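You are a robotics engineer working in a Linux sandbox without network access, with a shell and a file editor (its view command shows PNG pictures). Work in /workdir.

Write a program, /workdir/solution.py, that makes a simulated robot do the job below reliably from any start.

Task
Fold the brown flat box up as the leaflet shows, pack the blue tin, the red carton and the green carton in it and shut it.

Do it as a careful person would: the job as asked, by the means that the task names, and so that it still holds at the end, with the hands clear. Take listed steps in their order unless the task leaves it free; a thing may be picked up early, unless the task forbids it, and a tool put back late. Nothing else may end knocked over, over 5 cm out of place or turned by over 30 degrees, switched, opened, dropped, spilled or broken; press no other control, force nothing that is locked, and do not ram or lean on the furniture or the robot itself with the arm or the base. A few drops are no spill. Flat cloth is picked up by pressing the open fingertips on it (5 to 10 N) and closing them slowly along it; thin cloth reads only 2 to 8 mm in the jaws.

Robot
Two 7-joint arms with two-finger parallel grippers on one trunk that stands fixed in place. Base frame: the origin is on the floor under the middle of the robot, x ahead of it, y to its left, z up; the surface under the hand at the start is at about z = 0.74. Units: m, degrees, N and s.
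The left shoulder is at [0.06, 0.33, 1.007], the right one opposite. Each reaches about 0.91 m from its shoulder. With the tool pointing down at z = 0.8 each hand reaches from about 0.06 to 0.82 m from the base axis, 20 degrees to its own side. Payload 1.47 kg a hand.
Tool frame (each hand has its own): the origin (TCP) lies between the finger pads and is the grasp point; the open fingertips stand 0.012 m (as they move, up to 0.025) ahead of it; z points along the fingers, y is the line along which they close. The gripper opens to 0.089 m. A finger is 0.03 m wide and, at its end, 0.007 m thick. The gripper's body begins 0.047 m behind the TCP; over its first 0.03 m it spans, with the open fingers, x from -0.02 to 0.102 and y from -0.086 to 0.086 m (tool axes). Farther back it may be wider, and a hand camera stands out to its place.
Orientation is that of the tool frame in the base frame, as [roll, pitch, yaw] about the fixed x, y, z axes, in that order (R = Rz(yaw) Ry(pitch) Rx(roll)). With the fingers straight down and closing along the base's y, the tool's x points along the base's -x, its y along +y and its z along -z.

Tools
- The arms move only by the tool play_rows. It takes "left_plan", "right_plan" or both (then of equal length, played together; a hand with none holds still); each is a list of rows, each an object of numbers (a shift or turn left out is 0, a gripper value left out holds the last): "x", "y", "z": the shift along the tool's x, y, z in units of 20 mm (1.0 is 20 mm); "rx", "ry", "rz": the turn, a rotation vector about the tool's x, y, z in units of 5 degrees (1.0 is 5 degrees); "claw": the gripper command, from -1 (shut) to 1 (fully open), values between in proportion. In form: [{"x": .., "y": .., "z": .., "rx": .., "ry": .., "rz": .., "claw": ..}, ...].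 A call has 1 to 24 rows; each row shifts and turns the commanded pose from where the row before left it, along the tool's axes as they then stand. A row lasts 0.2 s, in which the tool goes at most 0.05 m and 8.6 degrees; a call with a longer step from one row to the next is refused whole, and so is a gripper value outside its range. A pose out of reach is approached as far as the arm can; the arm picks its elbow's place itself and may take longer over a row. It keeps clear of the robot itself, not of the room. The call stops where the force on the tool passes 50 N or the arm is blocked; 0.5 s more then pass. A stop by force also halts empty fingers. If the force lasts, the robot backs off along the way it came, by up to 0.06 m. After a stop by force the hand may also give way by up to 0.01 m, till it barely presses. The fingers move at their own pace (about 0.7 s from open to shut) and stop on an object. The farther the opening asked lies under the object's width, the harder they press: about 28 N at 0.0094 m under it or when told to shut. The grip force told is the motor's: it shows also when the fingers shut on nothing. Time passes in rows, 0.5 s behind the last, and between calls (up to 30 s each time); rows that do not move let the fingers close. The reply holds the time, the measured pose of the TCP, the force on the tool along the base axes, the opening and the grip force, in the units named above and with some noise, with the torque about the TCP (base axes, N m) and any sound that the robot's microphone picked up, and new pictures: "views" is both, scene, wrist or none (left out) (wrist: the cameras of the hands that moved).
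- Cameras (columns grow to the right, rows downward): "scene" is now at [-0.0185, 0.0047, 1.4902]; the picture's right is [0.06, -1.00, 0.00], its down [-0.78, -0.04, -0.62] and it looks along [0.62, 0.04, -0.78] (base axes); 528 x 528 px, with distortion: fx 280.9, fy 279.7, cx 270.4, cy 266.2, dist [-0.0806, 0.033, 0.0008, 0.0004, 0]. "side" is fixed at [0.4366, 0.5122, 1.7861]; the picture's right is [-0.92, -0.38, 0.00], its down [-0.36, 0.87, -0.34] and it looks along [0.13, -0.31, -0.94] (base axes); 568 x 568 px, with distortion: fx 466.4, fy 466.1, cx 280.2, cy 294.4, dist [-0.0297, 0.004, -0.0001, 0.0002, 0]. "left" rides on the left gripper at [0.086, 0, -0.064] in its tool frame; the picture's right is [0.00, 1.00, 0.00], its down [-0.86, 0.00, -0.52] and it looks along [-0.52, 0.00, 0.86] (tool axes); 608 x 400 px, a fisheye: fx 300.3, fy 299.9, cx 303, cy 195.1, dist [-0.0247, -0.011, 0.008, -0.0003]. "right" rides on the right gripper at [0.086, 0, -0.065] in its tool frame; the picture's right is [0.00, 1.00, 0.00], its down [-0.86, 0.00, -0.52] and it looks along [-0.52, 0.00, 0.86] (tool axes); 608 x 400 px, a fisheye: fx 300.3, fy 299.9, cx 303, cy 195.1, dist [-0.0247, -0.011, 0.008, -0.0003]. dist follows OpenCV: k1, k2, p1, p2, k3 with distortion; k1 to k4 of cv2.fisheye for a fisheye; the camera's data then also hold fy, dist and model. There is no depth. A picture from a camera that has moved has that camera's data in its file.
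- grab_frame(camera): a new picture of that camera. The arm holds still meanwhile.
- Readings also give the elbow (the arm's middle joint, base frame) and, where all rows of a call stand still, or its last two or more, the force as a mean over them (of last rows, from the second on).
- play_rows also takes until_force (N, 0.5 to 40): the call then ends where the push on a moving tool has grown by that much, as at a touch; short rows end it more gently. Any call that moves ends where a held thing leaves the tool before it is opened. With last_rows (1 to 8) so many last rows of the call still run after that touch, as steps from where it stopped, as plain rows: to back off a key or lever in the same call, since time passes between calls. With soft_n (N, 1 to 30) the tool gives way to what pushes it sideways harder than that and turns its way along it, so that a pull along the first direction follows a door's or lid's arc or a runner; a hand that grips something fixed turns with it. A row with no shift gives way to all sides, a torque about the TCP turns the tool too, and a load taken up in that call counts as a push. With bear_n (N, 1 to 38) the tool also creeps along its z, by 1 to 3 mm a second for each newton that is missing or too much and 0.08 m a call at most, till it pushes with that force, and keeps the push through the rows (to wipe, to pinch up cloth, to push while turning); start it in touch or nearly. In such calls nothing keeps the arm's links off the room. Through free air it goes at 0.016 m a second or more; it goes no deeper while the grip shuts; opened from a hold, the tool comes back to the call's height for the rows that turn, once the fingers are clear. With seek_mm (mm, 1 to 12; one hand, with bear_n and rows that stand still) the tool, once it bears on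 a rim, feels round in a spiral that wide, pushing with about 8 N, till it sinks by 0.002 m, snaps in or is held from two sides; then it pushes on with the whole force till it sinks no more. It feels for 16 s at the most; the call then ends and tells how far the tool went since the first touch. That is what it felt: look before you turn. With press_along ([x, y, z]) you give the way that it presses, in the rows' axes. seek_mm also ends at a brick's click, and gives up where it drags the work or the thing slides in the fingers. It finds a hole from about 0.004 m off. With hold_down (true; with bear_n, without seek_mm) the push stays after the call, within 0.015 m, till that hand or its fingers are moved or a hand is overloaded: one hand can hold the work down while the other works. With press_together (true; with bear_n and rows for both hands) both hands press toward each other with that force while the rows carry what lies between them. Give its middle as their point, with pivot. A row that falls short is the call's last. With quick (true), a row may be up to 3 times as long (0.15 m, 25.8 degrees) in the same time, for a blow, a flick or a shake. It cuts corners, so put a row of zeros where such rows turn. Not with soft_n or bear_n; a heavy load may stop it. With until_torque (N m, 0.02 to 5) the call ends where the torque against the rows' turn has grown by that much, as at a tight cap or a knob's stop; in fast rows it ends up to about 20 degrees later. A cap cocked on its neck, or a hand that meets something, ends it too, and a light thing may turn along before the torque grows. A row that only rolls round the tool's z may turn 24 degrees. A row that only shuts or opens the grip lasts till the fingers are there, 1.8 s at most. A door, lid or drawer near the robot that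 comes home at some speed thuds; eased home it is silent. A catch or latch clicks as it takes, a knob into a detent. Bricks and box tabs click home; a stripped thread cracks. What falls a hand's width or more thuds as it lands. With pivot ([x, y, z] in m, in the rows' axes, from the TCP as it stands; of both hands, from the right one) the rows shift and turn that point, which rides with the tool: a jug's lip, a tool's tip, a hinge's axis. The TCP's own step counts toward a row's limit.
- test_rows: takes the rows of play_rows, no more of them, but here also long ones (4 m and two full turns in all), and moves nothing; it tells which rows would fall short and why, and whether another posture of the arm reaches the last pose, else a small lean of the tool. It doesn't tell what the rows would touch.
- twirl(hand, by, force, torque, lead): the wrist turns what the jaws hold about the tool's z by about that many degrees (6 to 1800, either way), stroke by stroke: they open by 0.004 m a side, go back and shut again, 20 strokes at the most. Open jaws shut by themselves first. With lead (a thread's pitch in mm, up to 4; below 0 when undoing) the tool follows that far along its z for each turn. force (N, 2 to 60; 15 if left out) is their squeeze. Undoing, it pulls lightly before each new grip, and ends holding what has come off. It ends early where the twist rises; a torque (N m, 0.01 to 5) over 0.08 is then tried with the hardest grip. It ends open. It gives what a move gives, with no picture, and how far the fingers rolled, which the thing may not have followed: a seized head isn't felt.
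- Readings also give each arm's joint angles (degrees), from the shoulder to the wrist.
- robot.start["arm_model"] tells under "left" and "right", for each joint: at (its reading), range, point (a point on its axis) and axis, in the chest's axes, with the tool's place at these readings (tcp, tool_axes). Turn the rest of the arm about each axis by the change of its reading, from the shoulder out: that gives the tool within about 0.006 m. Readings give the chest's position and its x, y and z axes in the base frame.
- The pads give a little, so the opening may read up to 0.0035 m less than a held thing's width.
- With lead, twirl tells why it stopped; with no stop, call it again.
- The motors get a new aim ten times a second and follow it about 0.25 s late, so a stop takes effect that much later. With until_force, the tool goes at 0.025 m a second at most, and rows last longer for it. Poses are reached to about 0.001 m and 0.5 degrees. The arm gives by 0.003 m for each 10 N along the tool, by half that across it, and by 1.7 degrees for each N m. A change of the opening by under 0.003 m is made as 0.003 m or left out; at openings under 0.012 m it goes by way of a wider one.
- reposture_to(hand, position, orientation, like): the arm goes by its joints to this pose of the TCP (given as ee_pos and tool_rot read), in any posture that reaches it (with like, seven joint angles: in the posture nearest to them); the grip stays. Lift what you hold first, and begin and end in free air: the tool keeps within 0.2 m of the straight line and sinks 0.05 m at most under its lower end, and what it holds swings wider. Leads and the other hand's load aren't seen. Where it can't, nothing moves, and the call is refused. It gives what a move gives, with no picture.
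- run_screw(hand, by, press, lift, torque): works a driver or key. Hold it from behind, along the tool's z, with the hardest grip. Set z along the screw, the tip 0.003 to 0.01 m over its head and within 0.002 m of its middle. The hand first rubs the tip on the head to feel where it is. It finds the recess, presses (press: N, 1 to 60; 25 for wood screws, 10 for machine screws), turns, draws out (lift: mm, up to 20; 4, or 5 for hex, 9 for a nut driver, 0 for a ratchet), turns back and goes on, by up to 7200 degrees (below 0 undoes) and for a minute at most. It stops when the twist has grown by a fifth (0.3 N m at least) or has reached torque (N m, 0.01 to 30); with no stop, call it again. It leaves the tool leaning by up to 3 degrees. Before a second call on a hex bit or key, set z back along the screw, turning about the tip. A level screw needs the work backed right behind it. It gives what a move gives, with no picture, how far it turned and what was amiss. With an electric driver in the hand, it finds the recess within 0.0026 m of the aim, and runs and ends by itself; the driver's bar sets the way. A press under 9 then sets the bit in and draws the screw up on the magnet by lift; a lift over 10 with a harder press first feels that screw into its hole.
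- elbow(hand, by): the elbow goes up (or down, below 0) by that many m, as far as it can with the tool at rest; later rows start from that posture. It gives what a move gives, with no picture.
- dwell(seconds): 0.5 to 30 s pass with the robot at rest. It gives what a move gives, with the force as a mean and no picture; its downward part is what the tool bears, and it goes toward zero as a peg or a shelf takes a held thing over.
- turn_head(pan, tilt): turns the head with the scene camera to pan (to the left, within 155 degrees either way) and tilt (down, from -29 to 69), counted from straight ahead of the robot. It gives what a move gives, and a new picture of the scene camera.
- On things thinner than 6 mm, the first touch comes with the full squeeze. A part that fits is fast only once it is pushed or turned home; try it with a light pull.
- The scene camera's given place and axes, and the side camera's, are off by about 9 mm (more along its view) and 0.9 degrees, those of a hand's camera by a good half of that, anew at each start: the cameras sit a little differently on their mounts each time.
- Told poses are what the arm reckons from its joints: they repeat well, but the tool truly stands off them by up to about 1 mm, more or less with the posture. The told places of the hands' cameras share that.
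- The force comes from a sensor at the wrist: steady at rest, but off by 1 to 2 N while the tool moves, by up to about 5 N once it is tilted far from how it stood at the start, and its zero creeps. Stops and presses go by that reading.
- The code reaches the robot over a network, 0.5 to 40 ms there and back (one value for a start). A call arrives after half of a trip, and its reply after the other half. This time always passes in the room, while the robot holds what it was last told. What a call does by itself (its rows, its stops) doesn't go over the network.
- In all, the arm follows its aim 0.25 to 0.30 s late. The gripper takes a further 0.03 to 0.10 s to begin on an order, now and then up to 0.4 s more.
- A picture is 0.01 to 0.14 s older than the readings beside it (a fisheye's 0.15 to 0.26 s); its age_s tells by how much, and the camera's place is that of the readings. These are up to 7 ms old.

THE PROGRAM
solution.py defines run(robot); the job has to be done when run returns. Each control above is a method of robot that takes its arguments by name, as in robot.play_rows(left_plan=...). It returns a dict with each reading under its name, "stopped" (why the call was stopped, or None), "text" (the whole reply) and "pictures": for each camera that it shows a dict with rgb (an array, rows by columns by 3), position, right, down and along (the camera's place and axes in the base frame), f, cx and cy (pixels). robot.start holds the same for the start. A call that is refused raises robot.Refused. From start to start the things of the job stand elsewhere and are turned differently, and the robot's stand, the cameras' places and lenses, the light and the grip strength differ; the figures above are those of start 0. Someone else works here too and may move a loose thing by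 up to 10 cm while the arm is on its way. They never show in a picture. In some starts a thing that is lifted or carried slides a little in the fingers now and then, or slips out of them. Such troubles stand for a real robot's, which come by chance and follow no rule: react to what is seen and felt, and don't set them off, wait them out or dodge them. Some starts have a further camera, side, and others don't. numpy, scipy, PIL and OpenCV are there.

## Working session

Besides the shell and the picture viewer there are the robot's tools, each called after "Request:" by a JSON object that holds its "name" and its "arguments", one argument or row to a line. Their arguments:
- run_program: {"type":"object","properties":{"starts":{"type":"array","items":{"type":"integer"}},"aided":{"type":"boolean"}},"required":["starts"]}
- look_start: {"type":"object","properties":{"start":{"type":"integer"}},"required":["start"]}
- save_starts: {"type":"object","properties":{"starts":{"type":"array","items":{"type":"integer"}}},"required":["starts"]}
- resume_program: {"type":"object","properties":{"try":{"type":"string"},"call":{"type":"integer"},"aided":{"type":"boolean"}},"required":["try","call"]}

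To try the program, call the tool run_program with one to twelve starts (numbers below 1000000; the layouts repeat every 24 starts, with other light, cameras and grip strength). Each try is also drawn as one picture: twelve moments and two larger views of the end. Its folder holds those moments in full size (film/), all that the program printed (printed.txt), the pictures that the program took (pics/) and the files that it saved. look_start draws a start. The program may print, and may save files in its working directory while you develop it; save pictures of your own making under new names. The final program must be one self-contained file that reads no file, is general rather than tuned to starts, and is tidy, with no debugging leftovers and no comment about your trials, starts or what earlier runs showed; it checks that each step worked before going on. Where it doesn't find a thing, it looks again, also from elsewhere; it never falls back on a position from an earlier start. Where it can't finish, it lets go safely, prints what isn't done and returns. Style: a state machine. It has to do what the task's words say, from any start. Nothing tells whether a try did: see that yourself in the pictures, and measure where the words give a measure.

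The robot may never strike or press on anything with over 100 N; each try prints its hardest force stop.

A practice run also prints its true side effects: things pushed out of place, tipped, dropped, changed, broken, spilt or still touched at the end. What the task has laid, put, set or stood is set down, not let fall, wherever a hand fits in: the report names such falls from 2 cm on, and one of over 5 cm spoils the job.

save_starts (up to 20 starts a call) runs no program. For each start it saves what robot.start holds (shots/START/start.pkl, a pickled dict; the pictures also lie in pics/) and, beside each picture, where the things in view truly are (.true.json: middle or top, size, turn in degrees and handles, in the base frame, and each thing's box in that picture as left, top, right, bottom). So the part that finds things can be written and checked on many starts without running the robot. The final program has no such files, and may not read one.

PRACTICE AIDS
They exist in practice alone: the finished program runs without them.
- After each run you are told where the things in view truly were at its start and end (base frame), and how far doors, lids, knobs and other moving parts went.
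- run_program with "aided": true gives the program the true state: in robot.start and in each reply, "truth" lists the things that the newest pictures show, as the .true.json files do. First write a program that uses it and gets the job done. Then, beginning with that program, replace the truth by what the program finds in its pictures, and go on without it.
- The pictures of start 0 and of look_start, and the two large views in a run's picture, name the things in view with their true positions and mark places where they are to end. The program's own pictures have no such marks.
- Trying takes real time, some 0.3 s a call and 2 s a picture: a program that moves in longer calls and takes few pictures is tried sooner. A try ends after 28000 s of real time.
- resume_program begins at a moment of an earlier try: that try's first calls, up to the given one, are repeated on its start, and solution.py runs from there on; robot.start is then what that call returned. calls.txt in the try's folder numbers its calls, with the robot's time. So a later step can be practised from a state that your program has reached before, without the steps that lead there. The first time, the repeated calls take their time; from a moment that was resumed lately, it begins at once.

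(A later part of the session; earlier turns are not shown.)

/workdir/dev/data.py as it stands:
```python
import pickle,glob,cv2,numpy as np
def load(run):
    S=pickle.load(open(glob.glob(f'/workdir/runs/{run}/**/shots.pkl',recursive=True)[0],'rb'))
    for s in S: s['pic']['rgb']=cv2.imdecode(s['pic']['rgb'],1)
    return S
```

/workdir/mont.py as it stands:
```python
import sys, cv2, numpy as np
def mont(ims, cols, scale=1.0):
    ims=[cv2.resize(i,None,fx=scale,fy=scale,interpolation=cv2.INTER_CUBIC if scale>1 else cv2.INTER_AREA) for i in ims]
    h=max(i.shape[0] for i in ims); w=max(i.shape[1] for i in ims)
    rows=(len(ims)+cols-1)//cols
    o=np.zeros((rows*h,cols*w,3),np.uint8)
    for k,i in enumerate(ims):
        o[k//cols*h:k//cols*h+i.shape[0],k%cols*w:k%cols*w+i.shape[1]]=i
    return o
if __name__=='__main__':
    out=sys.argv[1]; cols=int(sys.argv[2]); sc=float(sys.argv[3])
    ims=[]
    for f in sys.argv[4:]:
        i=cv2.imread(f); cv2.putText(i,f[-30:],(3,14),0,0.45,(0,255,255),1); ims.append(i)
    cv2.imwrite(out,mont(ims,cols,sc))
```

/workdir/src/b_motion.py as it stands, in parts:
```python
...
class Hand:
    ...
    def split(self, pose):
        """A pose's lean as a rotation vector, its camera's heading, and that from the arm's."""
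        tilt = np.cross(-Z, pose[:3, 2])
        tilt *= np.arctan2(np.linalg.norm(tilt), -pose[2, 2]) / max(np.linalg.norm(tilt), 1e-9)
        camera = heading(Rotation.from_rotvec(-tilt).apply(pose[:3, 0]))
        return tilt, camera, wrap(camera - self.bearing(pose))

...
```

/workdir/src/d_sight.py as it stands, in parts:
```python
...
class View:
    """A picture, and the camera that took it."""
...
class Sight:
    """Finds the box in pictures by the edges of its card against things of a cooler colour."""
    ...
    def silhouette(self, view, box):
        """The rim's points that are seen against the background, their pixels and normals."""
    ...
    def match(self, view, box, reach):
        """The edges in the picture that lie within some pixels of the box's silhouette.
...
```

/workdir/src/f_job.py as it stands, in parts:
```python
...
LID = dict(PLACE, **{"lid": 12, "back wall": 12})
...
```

```bash
cd /workdir
./L 040_start18 | grep -vE 'wait/views|views/|stand_|togeth|let_go' | awk '/== 1 /{f=1} f' | head -22 | cut -c1-200; ./L 040_start17 | grep -vE 'wait/views|views/|stand_|togeth|let_go' | awk '/== 4 /{f=1} f' | cut -c1-220 | tail -48
```

```text
== 1 fold the near side call 16 try 0 real 55
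17 move/travel t29 L[24.6 -21.4 14.6] F[-0.2 0.1 0.2]   | box[-0.7  0.4 -0.2]
18 feel/hold t31 L[23.5 -21. 5.8] F[0.2 -0.1 1.3] TOUCH  |
19 press/hold t32 L[23.7 -21.1 3.8] F[-4. 0.3 28.6]   |
20 press/hold t33 L[23.6 -21.1 3.7] F[2. -0.5 27.6]   |
21 press/hold t35 L[23.6 -21.1 3.7] F[4.3 0.3 29.6]   |
22 move/travel t37 R[-160. -75.5 77.1] F[0.2 -0.2 0.1] w88.8   |
LOOK 1 82/0.71 x 457>459.2(+2.6) y 168>167.8(-1.0) yaw -37>-36.7(+0.7) NS 0>-2.9(-2.9)
25 move/travel t39 R[-173.5 -18.9 13. ] F[-0. -0.1 0.2]   | box[-2.7 -0.7 -0.7]
26 move/pry t41 R[-173.5 -19.4 1.9] F[0.6 -2.2 4.7]   |
27 move/pry t43 R[-164.9 -19.2 3.1] F[-2.5 -0.8 3.9]   |
28 move/pry t44 R[-158.5 -18.8 3.3] F[-2.3 0. 3.8]   |
29 move/pry t46 R[-151.3 -18.8 4. ] F[-1.7 -0.3 2.8]   |
30 move/pry t47 R[-145.5 -18.4 4.1] F[-2.2 -0. 3.3]   |
31 move/pry t48 R[-139. -19.3 4.7] F[-1.9 -0.8 3. ]   |
32 move/pry t50 R[-132.4 -19.5 4.5] F[-1.7 0.1 2.9]   |
!! Trouble in 'fold the near side': the panel's edge is not felt
LOOK 2 465/0.75 x 457>457.2(+0.2) y 169>169.3(-0.6) yaw -37>-37.2(-0.1) NS -3>0.2(+0.2)
== 1 fold the near side call 54 try 1 real 190
55 move/travel t94 L[23.6 -20.6 13.1] F[0.3 -0. 0.3]   |
56 feel/hold t95 L[22.8 -20.6 5.8] F[-0.4 -0.2 1. ] TOUCH  |
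57 press/hold t97 L[22.9 -20.7 3.7] F[-4.6 0.1 30.2]   |
== 4 fold the far back ear call 96 try 1 real 461
97 move/travel t193 R[-26. -26.1 15.7] F[0.5 0.5 0.5]   |
98 feel/hold t195 R[-25.7 -25. 7.5] F[0.7 0.4 1.5] TOUCH  |
99 press/hold t196 R[-25.7 -25. 6.6] F[-3.1 -5.7 27.5]   |
100 press/hold t198 R[-25.8 -25. 6.6] F[-4.3 -4.5 29.3]   |
101 press/hold t199 R[-25.7 -25. 6.7] F[-5. -2.4 29.6]   |
102 press/hold t200 R[-25.7 -25. 6.8] F[-4.5 -0.5 28.8]   |
103 move/travel t203 L[133. 113.7 14.1] F[-0.4 -0.1 -0.1]   |
104 move/fold_ear t206 L[78.1 56.1 12.8] F[-0.3 0.5 0.2]   | FBE=152
105 wait/fold_ear t212 l[77.7 56.1 12.6] F[-0.5 0.3 0.1] r[-25.5 -24.9 6.8] F[-4.1 -0.4 28.6]   |
106 move/fold_ear t213 L[78.3 106.6 9.8] F[0.2 0.1 -0.1]   | FBE=90
== 5 fold the near back ear call 106 try 0 real 531
107 move/travel t217 L[-138.7 110.4 16.6] F[-0.1 0.1 -0.2]   |
108 move/fold_ear t220 L[-74. 47.7 11. ] F[0.7 0.5 0.2]   | NS=72 NBE=157
109 wait/fold_ear t226 l[-73.9 48. 11. ] F[0.6 0.6 0.2] r[-25.2 -24.8 6.6] F[-4.4 -1.4 30.2]   |
110 move/fold_ear t228 L[-83.2 97.6 8. ] F[-0.2 0.3 0.3]   | NBE=91
== 6 fold the far front ear call 110 try 0 real 574
111 releas/travel t230 R[-27. -33.2 19. ] F[0.4 0.4 0.4]   | box[-1.6 -5.2  0.2]
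112 move/travel t231 R[-0.2 -149.1 129.9] F[0.3 0.7 0.2]   |
LOOK 4 64/0.54 x 362>360.0(-1.0) y 291>286.5(+1.2) yaw 9>9.2(+0.0)
115 move/travel t234 L[0.1 51.9 15.6] F[0.2 0.3 -0.6]   | box[ 0.8 -1.5 -0.1]
116 feel/hold t236 L[1. 51.5 8. ] F[0.5 1. 1. ] TOUCH  |
117 press/hold t237 L[0.7 51.6 6. ] F[2.1 0.9 22.8]   |
118 move/travel t239 R[134. -113.9 14. ] F[0.1 0.5 -0.1]   |
119 move/fold_ear t242 R[69.1 -61.2 12.2] F[0.1 -0.1 0.2]   | FS=76 FFE=140
120 wait/fold_ear t248 l[0.7 51.6 6. ] F[1.2 0.6 26.5] r[69. -61. 12.2] F[-0.2 0.1 0. ]   |
121 move/fold_ear t249 R[78.6 -105.8 10.5] F[-0. 0.6 0.1]   | FFE=81
== 7 fold the near front ear call 121 try 0 real 634
122 move/travel t252 R[-134.4 -114.3 14.3] F[0.2 0.5 0.5]   |
123 move/fold_ear t255 R[-69.3 -61.3 11.8] F[0.7 -0. 0.1]   | NS=75 NFE=142
124 wait/fold_ear t261 l[0.6 51.6 6. ] F[1. 1. 26.7] r[-69.2 -61. 12.2] F[0.6 0.1 0.2]   |
125 move/fold_ear t262 R[-79.2 -105.8 10.1] F[0.3 0.4 0.1]   | NFE=82
!! Trouble in 'fold the near front ear': the near front ear was not felt
LOOK 5 314/0.57 x 361>360.6(+0.6) y 287>287.0(+1.2) yaw 9>8.9(-0.2) NS 78>75.2(+0.3)
== 7 fold the near front ear call 147 try 1 real 755
148 move/travel t302 R[-1.6 -148.2 144. ] F[-0.1 0.1 -0.1] w88.8   |
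LOOK 6 99/0.64 x 361>360.6(+0.6) y 287>287.6(+1.8) yaw 9>9.0(-0.1)
151 move/travel t307 L[0.5 52.3 15. ] F[0.1 0.3 -0.5]   |
152 feel/hold t309 L[0.3 52.7 7.9] F[0.3 0.6 0.7] TOUCH  |
153 press/hold t310 L[0.4 52.7 6.2] F[1.8 -0.5 22.2]   |
154 press/hold t311 L[0.3 52.7 6.1] F[-1. 2.6 26.3]   |
155 move/travel t313 R[-134.6 -114.3 14.7] F[0.3 1. 0. ]   |
156 move/fold_ear t316 R[-69.5 -61.1 12.3] F[0.9 0.5 0.2]   | NS=73 NFE=141
157 wait/fold_ear t322 l[0.4 52.7 6.1] F[-0.7 2.2 26.2] r[-69.6 -61.3 12.3] F[0.7 0.2 0.3]   |
158 move/fold_ear t324 R[-79.2 -106.1 10.6] F[0.5 0.4 0.2]   | NFE=83
!! Trouble in 'fold the near front ear': the near front ear was not felt
!! Trouble in 'fold the near front ear': the left hand fell short of a pose
END {'NS': 73, 'FS': 76, 'NFE': 83, 'NBE': 91, 'FBE': 90, 'FW': 0, 'WT': 0, 'IW': 0, 'BW': 0, 'LID': 0, 'NW': 0, 'FL': 0, 'FWG': 0, 'FFE': 81} real 848
```

```bash
cd /workdir; grep -n "def sweep" -A28 dev/e3.py | head -60; cat dev/dry.py
```

```text
185:    def sweep(self, hand):
186-        def at(y, z, lean): return self.at((0, y, z), pointing(90, lean, 90), (-FINGER, 0, TIP))
187-        def arc(a, r, lean): return at(HINGE_Y + r * cos(a), 1.5 + r * sin(a), lean)
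188-        hand.travel(at(305, 26, 40), self.table + 200, opening=0)
189-        hand.move([at(270, 26, 40), arc(12, 176, 40), arc(25, 174, 40), arc(40, 170, 35)], step=15)
190-        hand.move([arc(55, 165, 30), arc(70, 160, 25), arc(85, 150, 25)], step=15)
191-        hand.move([arc(88, 110, 25)], step=15)
192-        hand.move([arc(86, 75, 25)], step=15)
193-        hand.move([at(84, 44, 25)], step=10)
194-        self.body.wait(6)
195-        hand.move([at(100, 44, 30), at(135, 45, 35), at(200, 80, 35)], step=15)
196-    def finish(self, L, R):
197-        edge = (-FINGER, 0, TIP)
198-        def at(y, z, lean=25): return self.at((0, y, z), pointing(90, lean, 90), edge)
199-        def arc(t, u): return at(HINGE_Y - u * sin(t) + 1.5 * cos(t), 49.5 + u * cos(t) + 1.5 * sin(t))
200-        R.move([shift(0, 0, 3) @ R.aim, self.at((0, -69, 58), pointing(-90, 8, -90), edge)], step=5, spin=5)
201-        for t in (70, 75):
202-            if L.move([arc(t, 85)], until_force=10): raise Trouble('jam')
203-        self.pic('all')
204-        R.move([self.box @ shift(0, -40, 25) @ np.linalg.inv(self.box) @ R.aim], step=10)
205-        for t in (80, 84, 87): L.move([arc(t, 85)])
206-        self.body.wait(8)
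207-        L.move([at(0, 70)], step=5)
208-        L.move([at(0, 100)], step=15)
209-        self.body.wait(2)
210-        self.body.wait(10)
211-        L.travel(self.at((-150, 200, 120), pointing(90, 10, 120)), self.table + 120)
212-        self.body.wait(20)
213-        self.pic('all')
"""Kinematic dry run of the job's steps: joint limits, arm gap, swept volume."""
import sys,time,pickle; sys.path.insert(0,'/workdir/dev')
import kin
from kin import Kin,gap,hand_balls
import os
for f in ('a_base','b_motion','c_box','d_sight','e_site','f_job','g_run'):
    if os.path.exists(f'/workdir/src/{f}.py'): exec(compile(open(f'/workdir/src/{f}.py').read(),f'/workdir/src/{f}.py','exec'))
np.set_printoptions(precision=0,suppress=True,linewidth=200)
S=kin.S
def rotvec(R):
    v=np.array([R[2,1]-R[1,2],R[0,2]-R[2,0],R[1,0]-R[0,1]])/2; s=np.linalg.norm(v); c=(np.trace(R)-1)/2
    return v*(np.arctan2(s,c)/s if s>1e-9 else 1)
def cross(a,b): return np.stack([a[...,1]*b[...,2]-a[...,2]*b[...,1],a[...,2]*b[...,0]-a[...,0]*b[...,2],a[...,0]*b[...,1]-a[...,1]*b[...,0]],-1)
def step_ik(k,T,q,its=12):
    e0=None; lo,hi=k.rng[:,0]+.02,k.rng[:,1]-.02
    for it in range(its):
        F,A,P=k.fk(q); e=np.r_[(T[:3,3]-F[:3,3])/300,rotvec(T[:3,:3]@F[:3,:3].T)]
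        if e0 is None: e0=P[3]; q0=q.copy()
        if np.linalg.norm(e)<1e-3 and it>0: break
        J=np.r_[cross(A,F[:3,3]-P).T/300,A.T]; Je=np.zeros((3,7)); Je[:,:3]=cross(A[:3],P[3]-P[:3]).T/300
        near=np.clip((lo+.15-q),0,None)-np.clip(q-(hi-.15),0,None); w=(near!=0)*0.3
        M=np.r_[J,.03*Je,.012*np.eye(7),np.diag(w)*.2]; r=np.r_[e,.03*(e0-P[3])/300,.012*(q0-q),.2*w*near]
        d=np.linalg.lstsq(M,r,rcond=None)[0]; q=np.clip(q+d*min(1,.35/np.abs(d).max()),lo,hi)
    return q,np.linalg.norm(e)*300
class Fake:
    class Refused(Exception): pass
    def __init__(s,start=S):
        s.start=dict(start); s.k={h:Kin(S,h) for h in('left','right')}
        s.q={h:np.radians(start[h+'_joint angles']) for h in s.k}; s.T={h:s.k[h].fk(s.q[h])[0] for h in s.k}; s.w={h:89 for h in s.k}
        s.start.update(s.reply()); s.t=0; s.reset(); s.balls={h:s.k[h].balls(s.q[h],89) for h in s.k}
    def resync(s):
        for h in s.k:
            if np.linalg.norm(s.k[h].fk(s.q[h])[0][:3,3]-s.T[h][:3,3])>2: s.q[h]=s.k[h].ik(s.T[h])[0]
    def reset(s): s.rec=dict(gap=(1e9,),err=(0,'',0),lim=(1e9,),jump=(0,),pts=[],rows=0,calls=0,t0=getattr(s,'t',0))
    def reply(s):
        r=dict(stopped=None,text='')
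        for h in s.k:
            r.update({h+'_ee_pos':s.T[h][:3,3]/1000,h+'_tool_rot':Rotation.from_matrix(s.T[h][:3,:3]).as_euler('xyz',degrees=True),h+'_contact_force':[0,0,0],h+'_grip_width':s.w[h]/1000,h+'_joint angles':np.degrees(s.q[h])})
        return r
    def note(s,h,err,dq):
        k=s.k[h]; q=s.q[h]; R=s.rec
        m=np.degrees(np.minimum(q-k.rng[:,0],k.rng[:,1]-q)); R['lim']=min(R['lim'],(round(m.min()),h[0],int(m.argmin())+1,R['calls']))
        R['err']=max(R['err'],(round(err),h[0],R['calls'])); R['jump']=max(R['jump'],(round(np.degrees(abs(dq).max())),h[0],int(abs(dq).argmax())+1,R['calls']))
        s.balls[h]=k.balls(q,s.w[h]); g,i=gap(s.balls['left'],s.balls['right']); R['gap']=min(R['gap'],(round(g),int(i[0]),int(i[1]),R['calls']))
        R['pts'].append((h,s.T[h],s.w[h],*s.balls[h],np.degrees(q),R['calls'],err))
    def play_rows(s,left_plan=None,right_plan=None,**o):
        plans={h:p for h,p in(('left',left_plan),('right',right_plan)) if p}; s.rec['calls']+=1; s.t+=.6
        for i in range(len(next(iter(plans.values())))):
            s.t+=.2
            for h,p in plans.items():
                r=p[i]; g=lambda *k:np.array([r.get(a,0) for a in k])
                assert np.linalg.norm(g('x','y','z'))*20<=50.01 and np.linalg.norm(g('rx','ry','rz'))*5<=8.61,r
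                if 'claw' in r: s.w[h]=(r['claw']+1)*89/2; s.t+=.5
                s.T[h]=s.T[h]@frame(Rotation.from_rotvec(np.radians(5*g('rx','ry','rz'))).as_matrix(),20*g('x','y','z'))
                q=s.q[h]; s.q[h],err=step_ik(s.k[h],s.T[h],q); s.note(h,err,s.q[h]-q)
        return s.reply()
    def dwell(s,seconds): s.t+=seconds; return s.reply()
    def turn_head(s,**k): return s.reply()
    def reposture_to(s,hand,position,orientation,like):
        s.T[hand]=frame(Rotation.from_euler('xyz',orientation,degrees=True).as_matrix(),1000*np.array(position))
        s.q[hand],err=step_ik(s.k[hand],s.T[hand],np.radians(like),60); s.note(hand,err,np.zeros(7)); return s.reply()
def check(*a): pass
_pry=Job.pry
def pry(self,hand,at,length,force,angle):
    b=dict(self.box); _pry(self,hand,lambda r,z:at(r-8,z),length,0,angle); self.box=b
Job.pry=pry
def feel(self,goal,force,step=3): self.move([goal]); return force<10
Hand.feel=feel
Body.views=lambda self,*c:[None for _ in c]
Sight.locate=lambda self,v,guess,doubts:dict(guess)
Sight.support=lambda self,*a,**k:(100,1)
Sight.calibrate=lambda self,v,guess:dict(guess)
def dry(blank,sites=None,goods=None,first=0,last=99,start=S,room=None,out=print,again=()):
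    fake=Fake(start); job=Job(fake)
    Sight.search=lambda self,v,b,y,r:dict(b,x=blank[0],y=blank[1],yaw=blank[2]) if r>200 else dict(b)
    goods=goods or {n:(np.array([430.,-150-80*i]),0) for i,n in enumerate(GOODS)}
    Sight.find_goods=lambda self,v,name,near,radius,**k:(np.array(near),0) if radius==150 else goods[name]
    class R:
        def __init__(s,*a): s.goods=dict(goods)
        def site(s,box,kind):
            if room: p=room.site(box,kind); out('  site',np.array(list(p.values()))); return p
            return dict(zip(('x','y','yaw'),sites[kind is LIDDING]))
    globals()['Room'],keep=R,globals().get('Room'); res={}
    for i,(name,step,args,_) in enumerate(STEPS):
        if i>last: break
        if 0<i<first: continue
        if i==first and first>11: job.box.update({n:90 for n in PANELS if 'side' in n or 'ear' in n or 'front' in n or n in('wall top','inner wall')})
        if i==first and first==3: job.box['near side']=78
        if i in again: job.let_go(); fake.reset(); job.find_again([]); r=fake.rec; out(f"   again gap{r['gap']} lim{r['lim']} err{r['err']}")
        fake.resync(); fake.reset(); step(job,*args); r=fake.rec; r['box']=dict(job.box); res[i]=r
        out(f"{i:2d} {name[:26]:26s} t{fake.t-r['t0']:3.0f} gap{r['gap']} lim{r['lim']} err{r['err']} jump{r['jump']}")
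    globals()['Room']=keep
    return res
def setg(**k): globals().update(k)
if 'FOLDING' not in globals(): FOLDING,LIDDING=object(),object()
if __name__=='__main__':
    t=time.time(); dry((449,211,0),((440,210,4),(440,105,4)),again=range(1,22) if len(sys.argv)>1 else ()); print(time.time()-t)
```

```bash
cd /workdir; ./L 040_start17 | tail -22 | cut -c1-260; cat dev/t9.py; cat dev/t5.py
```

```text
150 views/look t304 pic right   |
LOOK 6 99/0.64 x 361>360.6(+0.6) y 287>287.6(+1.8) yaw 9>9.0(-0.1)
151 move/travel t307 L[0.5 52.3 15. ] F[0.1 0.3 -0.5]   |
152 feel/hold t309 L[0.3 52.7 7.9] F[0.3 0.6 0.7] TOUCH  |
153 press/hold t310 L[0.4 52.7 6.2] F[1.8 -0.5 22.2]   |
154 press/hold t311 L[0.3 52.7 6.1] F[-1. 2.6 26.3]   |
155 move/travel t313 R[-134.6 -114.3 14.7] F[0.3 1. 0. ]   |
156 move/fold_ear t316 R[-69.5 -61.1 12.3] F[0.9 0.5 0.2]   | NS=73 NFE=141
157 wait/fold_ear t322 l[0.4 52.7 6.1] F[-0.7 2.2 26.2] r[-69.6 -61.3 12.3] F[0.7 0.2 0.3]   |
158 move/fold_ear t324 R[-79.2 -106.1 10.6] F[0.5 0.4 0.2]   | NFE=83
!! Trouble in 'fold the near front ear': the near front ear was not felt
159 move/let_go t325 R[-84.3 -121.5 68.6] F[0.3 0.2 0.2]   |
160 move/let_go t327 R[-84.1 -121.1 169.4] F[0.4 0.4 0.1]   |
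161 move/let_go t328 L[-2.6 83.4 49.4] F[0.1 0.8 -0.2]   |
162 move/let_go t330 L[-3.2 83.1 170.3] F[0.3 0.8 -0.6]   |
163 togeth/stand_ba t333 L[-25.1 57.8 360.9] F[0.4 0.3 -0.1] w88.8 R[-128.1 -618.9 368.6] F[0.2 0.4 -0.3] w88.8   |
!! Trouble in 'fold the near front ear': the left hand fell short of a pose
164 move/let_go t334 L[-25.2 57.8 360.8] F[0.1 0.4 0.1] w88.8   |
165 move/let_go t334 L[-25.2 57.8 360.9] F[0.2 0.4 -0.2] w88.8   |
166 move/let_go t335 R[-127.8 -618.7 368.6] F[0. 0.3 -0.2] w88.8   |
167 move/let_go t336 R[-127.8 -618.7 368.6] F[0.1 0.4 -0.2] w88.8   |
END {'NS': 73, 'FS': 76, 'NFE': 83, 'NBE': 91, 'FBE': 90, 'FW': 0, 'WT': 0, 'IW': 0, 'BW': 0, 'LID': 0, 'NW': 0, 'FL': 0, 'FWG': 0, 'FFE': 81} real 848
from dry import *
import dry as DR
BL=[(608,269,26),(471,168,-6),(583,199,29),(454,130,4),(396,151,17),(475,50,38),(378,166,-34),(390,242,17),(407,108,3),(358,163,-20),(420,204,-5),(470,171,34),(351,159,-5),(542,232,10),(398,168,14),(404,93,4),(449,211,0),(425,197,0),(457,169,-37),(440,173,33),(476,165,16),(442,202,-20),(435,167,-16),(379,110,-16)]
if __name__=='__main__':
  L=[0,5,6,7,9,12,16,18,21,23]; print(' '*22,*[f'{s:9d}' for s in L])
  for lean,tw,rel,cam in ((27,50,0,-90),(27,50,1,-90),(35,50,1,-90),(35,70,1,-90),(35,70,1,-60),(35,90,1,-90),(42,60,1,-90)):
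    for again in ((),(1,)):
      o=''
      for s in L:
        t=tw-rel*min(BL[s][2],0); DR.setg(FROM_AFAR=((25,-10),pointing(t+cam,lean,t),30,-6*X))
        r=dry(BL[s],((440,210,4),(440,105,4)),last=1,out=lambda *a:0,again=again)[1]
        o+=f" {r['gap'][0]:4d}/{r['lim'][0]:2d}{r['lim'][1]}{r['lim'][2]}"+('E' if r['err'][0]>1 else '')
      print(f'{lean} {tw} {rel} {cam} {len(again)}'.ljust(22),o)
from dry import *
import dry as DR
from data import load
cal=pickle.load(open('v/cal.pkl','rb')); ims=[]
SH={'left':np.array([60,330,1007.]),'right':np.array([60,-330,1007.])}
G={}
for f in ('a_base','b_motion','c_box','d_sight','e_site'): exec(open(f'/workdir/src/{f}.py').read(),G)
for s in cal:
    D=load(f'036_start{s}'); v=G['View']('scene',D[0]['pic']); sg=G['Sight'](); st,sg.mounts=cal[s]
    t=time.time(); r=G['Room'](sg,v,st,SH); sites=[]
    start=pickle.load(open(f'/workdir/shots/{s}/start.pkl','rb'))
    res=dry((st['x'],st['y'],st['yaw']),goods=r.goods,start=start,room=r,out=lambda *a:sites.append(a[1]) if len(a)>1 else 0)
    o=''
    for i,x in res.items():
        if x['err'][0]>1 or x['lim'][0]<10: o+=f" {i}:{x['lim'][1]}{x['lim'][2]}={x['lim'][0]}@{x['lim'][3]}"+(f"E{x['err']}" if x['err'][0]>1 else '')
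        if x['gap'][0]<22: o+=f" {i}:g{x['gap']}"
        if x['jump'][0]>25: o+=f" {i}:j{x['jump']}"
    cl=[round(r.clearance[tuple(r.cells(laid(p[None],n['free']))[0].T)].min()) for p,n in zip(sites,(FOLDING,LIDDING))]
    print(s,*sites,cl,o.replace(', ',',').replace("'",''),f'{time.time()-t:.1f}s')
    im,_=sg.from_above(v,v.colour,TABLE,(500,100),1600,4); im=np.uint8(im[...,::-1]).copy(); im[r.clearance==0]=(0,0,255); im[r.cells(np.array([r.brink,0]))[0]]=(0,255,0)
    for p,n,c in zip(sites,(FOLDING,LIDDING),((255,0,0),(0,255,255))): im[tuple(r.cells(laid(p[None],n['free']))[0].T)]=c
    im=im[::-1,::-1][110:300,40:330].copy(); cv2.putText(im,str(s),(5,20),0,0.7,(0,255,255),2); ims.append(cv2.resize(im,None,fx=1.3,fy=1.3,interpolation=0))
cv2.imwrite('v/a.png',np.vstack([np.hstack(ims[i*4:i*4+4]) for i in range(3)]))
```

```bash
cd /workdir; cat dev/vlib.py; cat dev/geo.py | head -40; ls runs/040_start0 | head -30
```

```text
import sys,time; sys.path.insert(0,'/workdir/dev'); sys.path.insert(0,'/workdir')
for f in ('a_base','b_motion','c_box','d_sight'): exec(compile(open(f'/workdir/src/{f}.py').read(),f'/workdir/src/{f}.py','exec'))
from data import load
from mont import mont
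np.set_printoptions(precision=2,suppress=True,linewidth=200)
def truebox(truth):
    T={t['name']:t for t in truth}; P=[];Q=[]
    for k,p in (('left side',(-101.5,0)),('right side',(101.5,0)),('front wall',(0,-81.6)),('back wall',(0,81.6))):
        if 'brown flat box '+k in T: P.append(p); Q.append(np.array(T['brown flat box '+k]['pivot'][:2])*1000)
    b=T['brown flat box']; P.append((0,0)); Q.append(np.array(b['centre'][:2])*1000)
    P=np.array(P,float);Q=np.array(Q); p=P-P.mean(0); q=Q-Q.mean(0)
    yaw=np.degrees(np.arctan2((p[:,0]*q[:,1]-p[:,1]*q[:,0]).sum(),(p*q).sum())) if len(P)>2 else b['yaw']
    return np.r_[Q.mean(0)-turn(Z,yaw)[:2,:2]@P.mean(0),yaw]
S12=(0,2,4,5,6,9,12,14,15,17,18,23)
import sys; sys.path.insert(0,'/workdir/dev')
from kin import *
exec(open('/workdir/src/c_box.py').read())
from scipy.spatial import cKDTree
def grid(xs,ys,zs,step=4):
    g=[np.linspace(a,b,max(2,int(abs(b-a)/step)+1)) for a,b in (xs,ys,zs)]
    P=np.stack(np.meshgrid(*g,indexing='ij'),-1); m=np.ones(P.shape[:3],bool); m[1:-1,1:-1,1:-1]=False
    return P[m]
def hand_pts(w=0):
    t=tip_ahead(w); P={}
    f=[];k=[]
    for sg in (1,-1):
        f.append(grid((-15,15),(sg*w/2,sg*(w/2+7)),(t-11,t),3))
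        f.append(grid((-15,15),(sg*w/2,sg*(w/2+15)),(t-45,t-11),3))
        for z,y in ((45,18),(52,26),(60,38),(71,52)): k.append(grid((-17,17),(sg*w/2,sg*(w/2*.8+y)),(t-z-8,t-z)))
    P['finger']=np.vstack(f); k.append(grid((-20,20),(-52-w/3,52+w/3),(-77,-50))); k.append(grid((-37,37),(-55,55),(-150,-77),6)); P['palm']=np.vstack(k)
    u=np.random.default_rng(0).normal(size=(400,3)); u/=np.linalg.norm(u,axis=1)[:,None]
    P['cam']=np.vstack([u*24+(86,0,-68),grid((20,86),(-15,15),(-115,-85),6)])
    return P
_H={}
def panel_pts(name,step=3):
    o=np.array(PANELS[name][3],np.float32); lo,hi=o.min(0),o.max(0)
    P=np.stack(np.meshgrid(np.linspace(lo[0],hi[0],int((hi[0]-lo[0])/step)+2),np.linspace(lo[1],hi[1],int((hi[1]-lo[1])/step)+2)),-1).reshape(-1,2)
    P=P[[cv2.pointPolygonTest(o,tuple(map(float,p)),True)>-.1 for p in P]]
    return np.c_[P,np.full(len(P),1.5)]
PP={n:panel_pts(n) for n in PANELS}
def clear(T,angles,w=0,parts=('palm','cam'),skip=(),table=True):
    """least distance between hand parts (pose T in the box frame) and panels"""
    if w not in _H: _H[w]={k:cKDTree(v) for k,v in hand_pts(w).items()}
    I=np.linalg.inv(T); best=(1e9,)
    for n in PANELS:
        if n in skip: continue
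        Q=carry(I@folding(n,angles),PP[n])
        for p in parts:
            d=_H[w][p].query(Q,distance_upper_bound=60)[0].min()-1.5
            if d<best[0]: best=(round(d),p,n)
    if table:
        for p in parts:
            d=carry(T,_H[w][p].data)[:,2].min()
            if d<best[0] and p!='finger': best=(round(d),p,'table')
calls.txt
film
film.png
joints.txt
log.txt
looks.pkl
pics
printed.txt
solution.py
states.pkl
```

```bash
cd /workdir; cat > dev/lk.py <<'E'
"""offline harness for looks.pkl"""
from vlib import *
import pickle,glob
SHORT=dict(zip(['near side','far side','near front ear','far front ear','near back ear','far back ear','front wall','wall top','inner wall','back wall','lid','near wing','far wing','flap'],'NS FS NFE FFE NBE FBE FW WT IW BW LID NW FWG FL'.split()))
def looks(run):
    L=pickle.load(open(f'/workdir/runs/{run}/looks.pkl','rb'))
    for l in L: l['views']=[View(c,dict(p,rgb=cv2.imdecode(p['rgb'],1))) for c,p in l['views']]
    return L
def sight(l):
    s=Sight(); s.mounts=dict(l['mounts']); return s
def overlay(l,box,i=0,reach=4,k=1.5):
    s=sight(l); v=l['views'][i]; im=cv2.resize(v.lens['rgb'][...,::-1].copy(),None,fx=k,fy=k,interpolation=cv2.INTER_CUBIC)
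    p,pts,px,n=s.silhouette(v,box)
    for q in px: cv2.circle(im,tuple(np.int32((q+.5)*k)),1,(255,0,255),-1)
    m=s.match(v,box,reach)
    for q in m[2]: cv2.circle(im,tuple(np.int32((q+.5)*k)),1,(0,255,0),-1)
    return im
def err(l,box,names): return ' '.join(f"{SHORT.get(k,k)}{box[k]-l['true'][k]:+.1f}" for k in names if k in l['true'])
E
cd dev; python3 -c "
from lk import *
L=looks('040_start0'); M=looks('040_start16')
ims=[overlay(l,dict(l['guess'],**l['true']),k=1.25) for l in (L[4],L[16],L[22],M[3])]
cv2.imwrite('../v/a.png',np.vstack([np.hstack(ims[:2]),np.hstack(ims[2:])]))"
```

```text
(no output)
```

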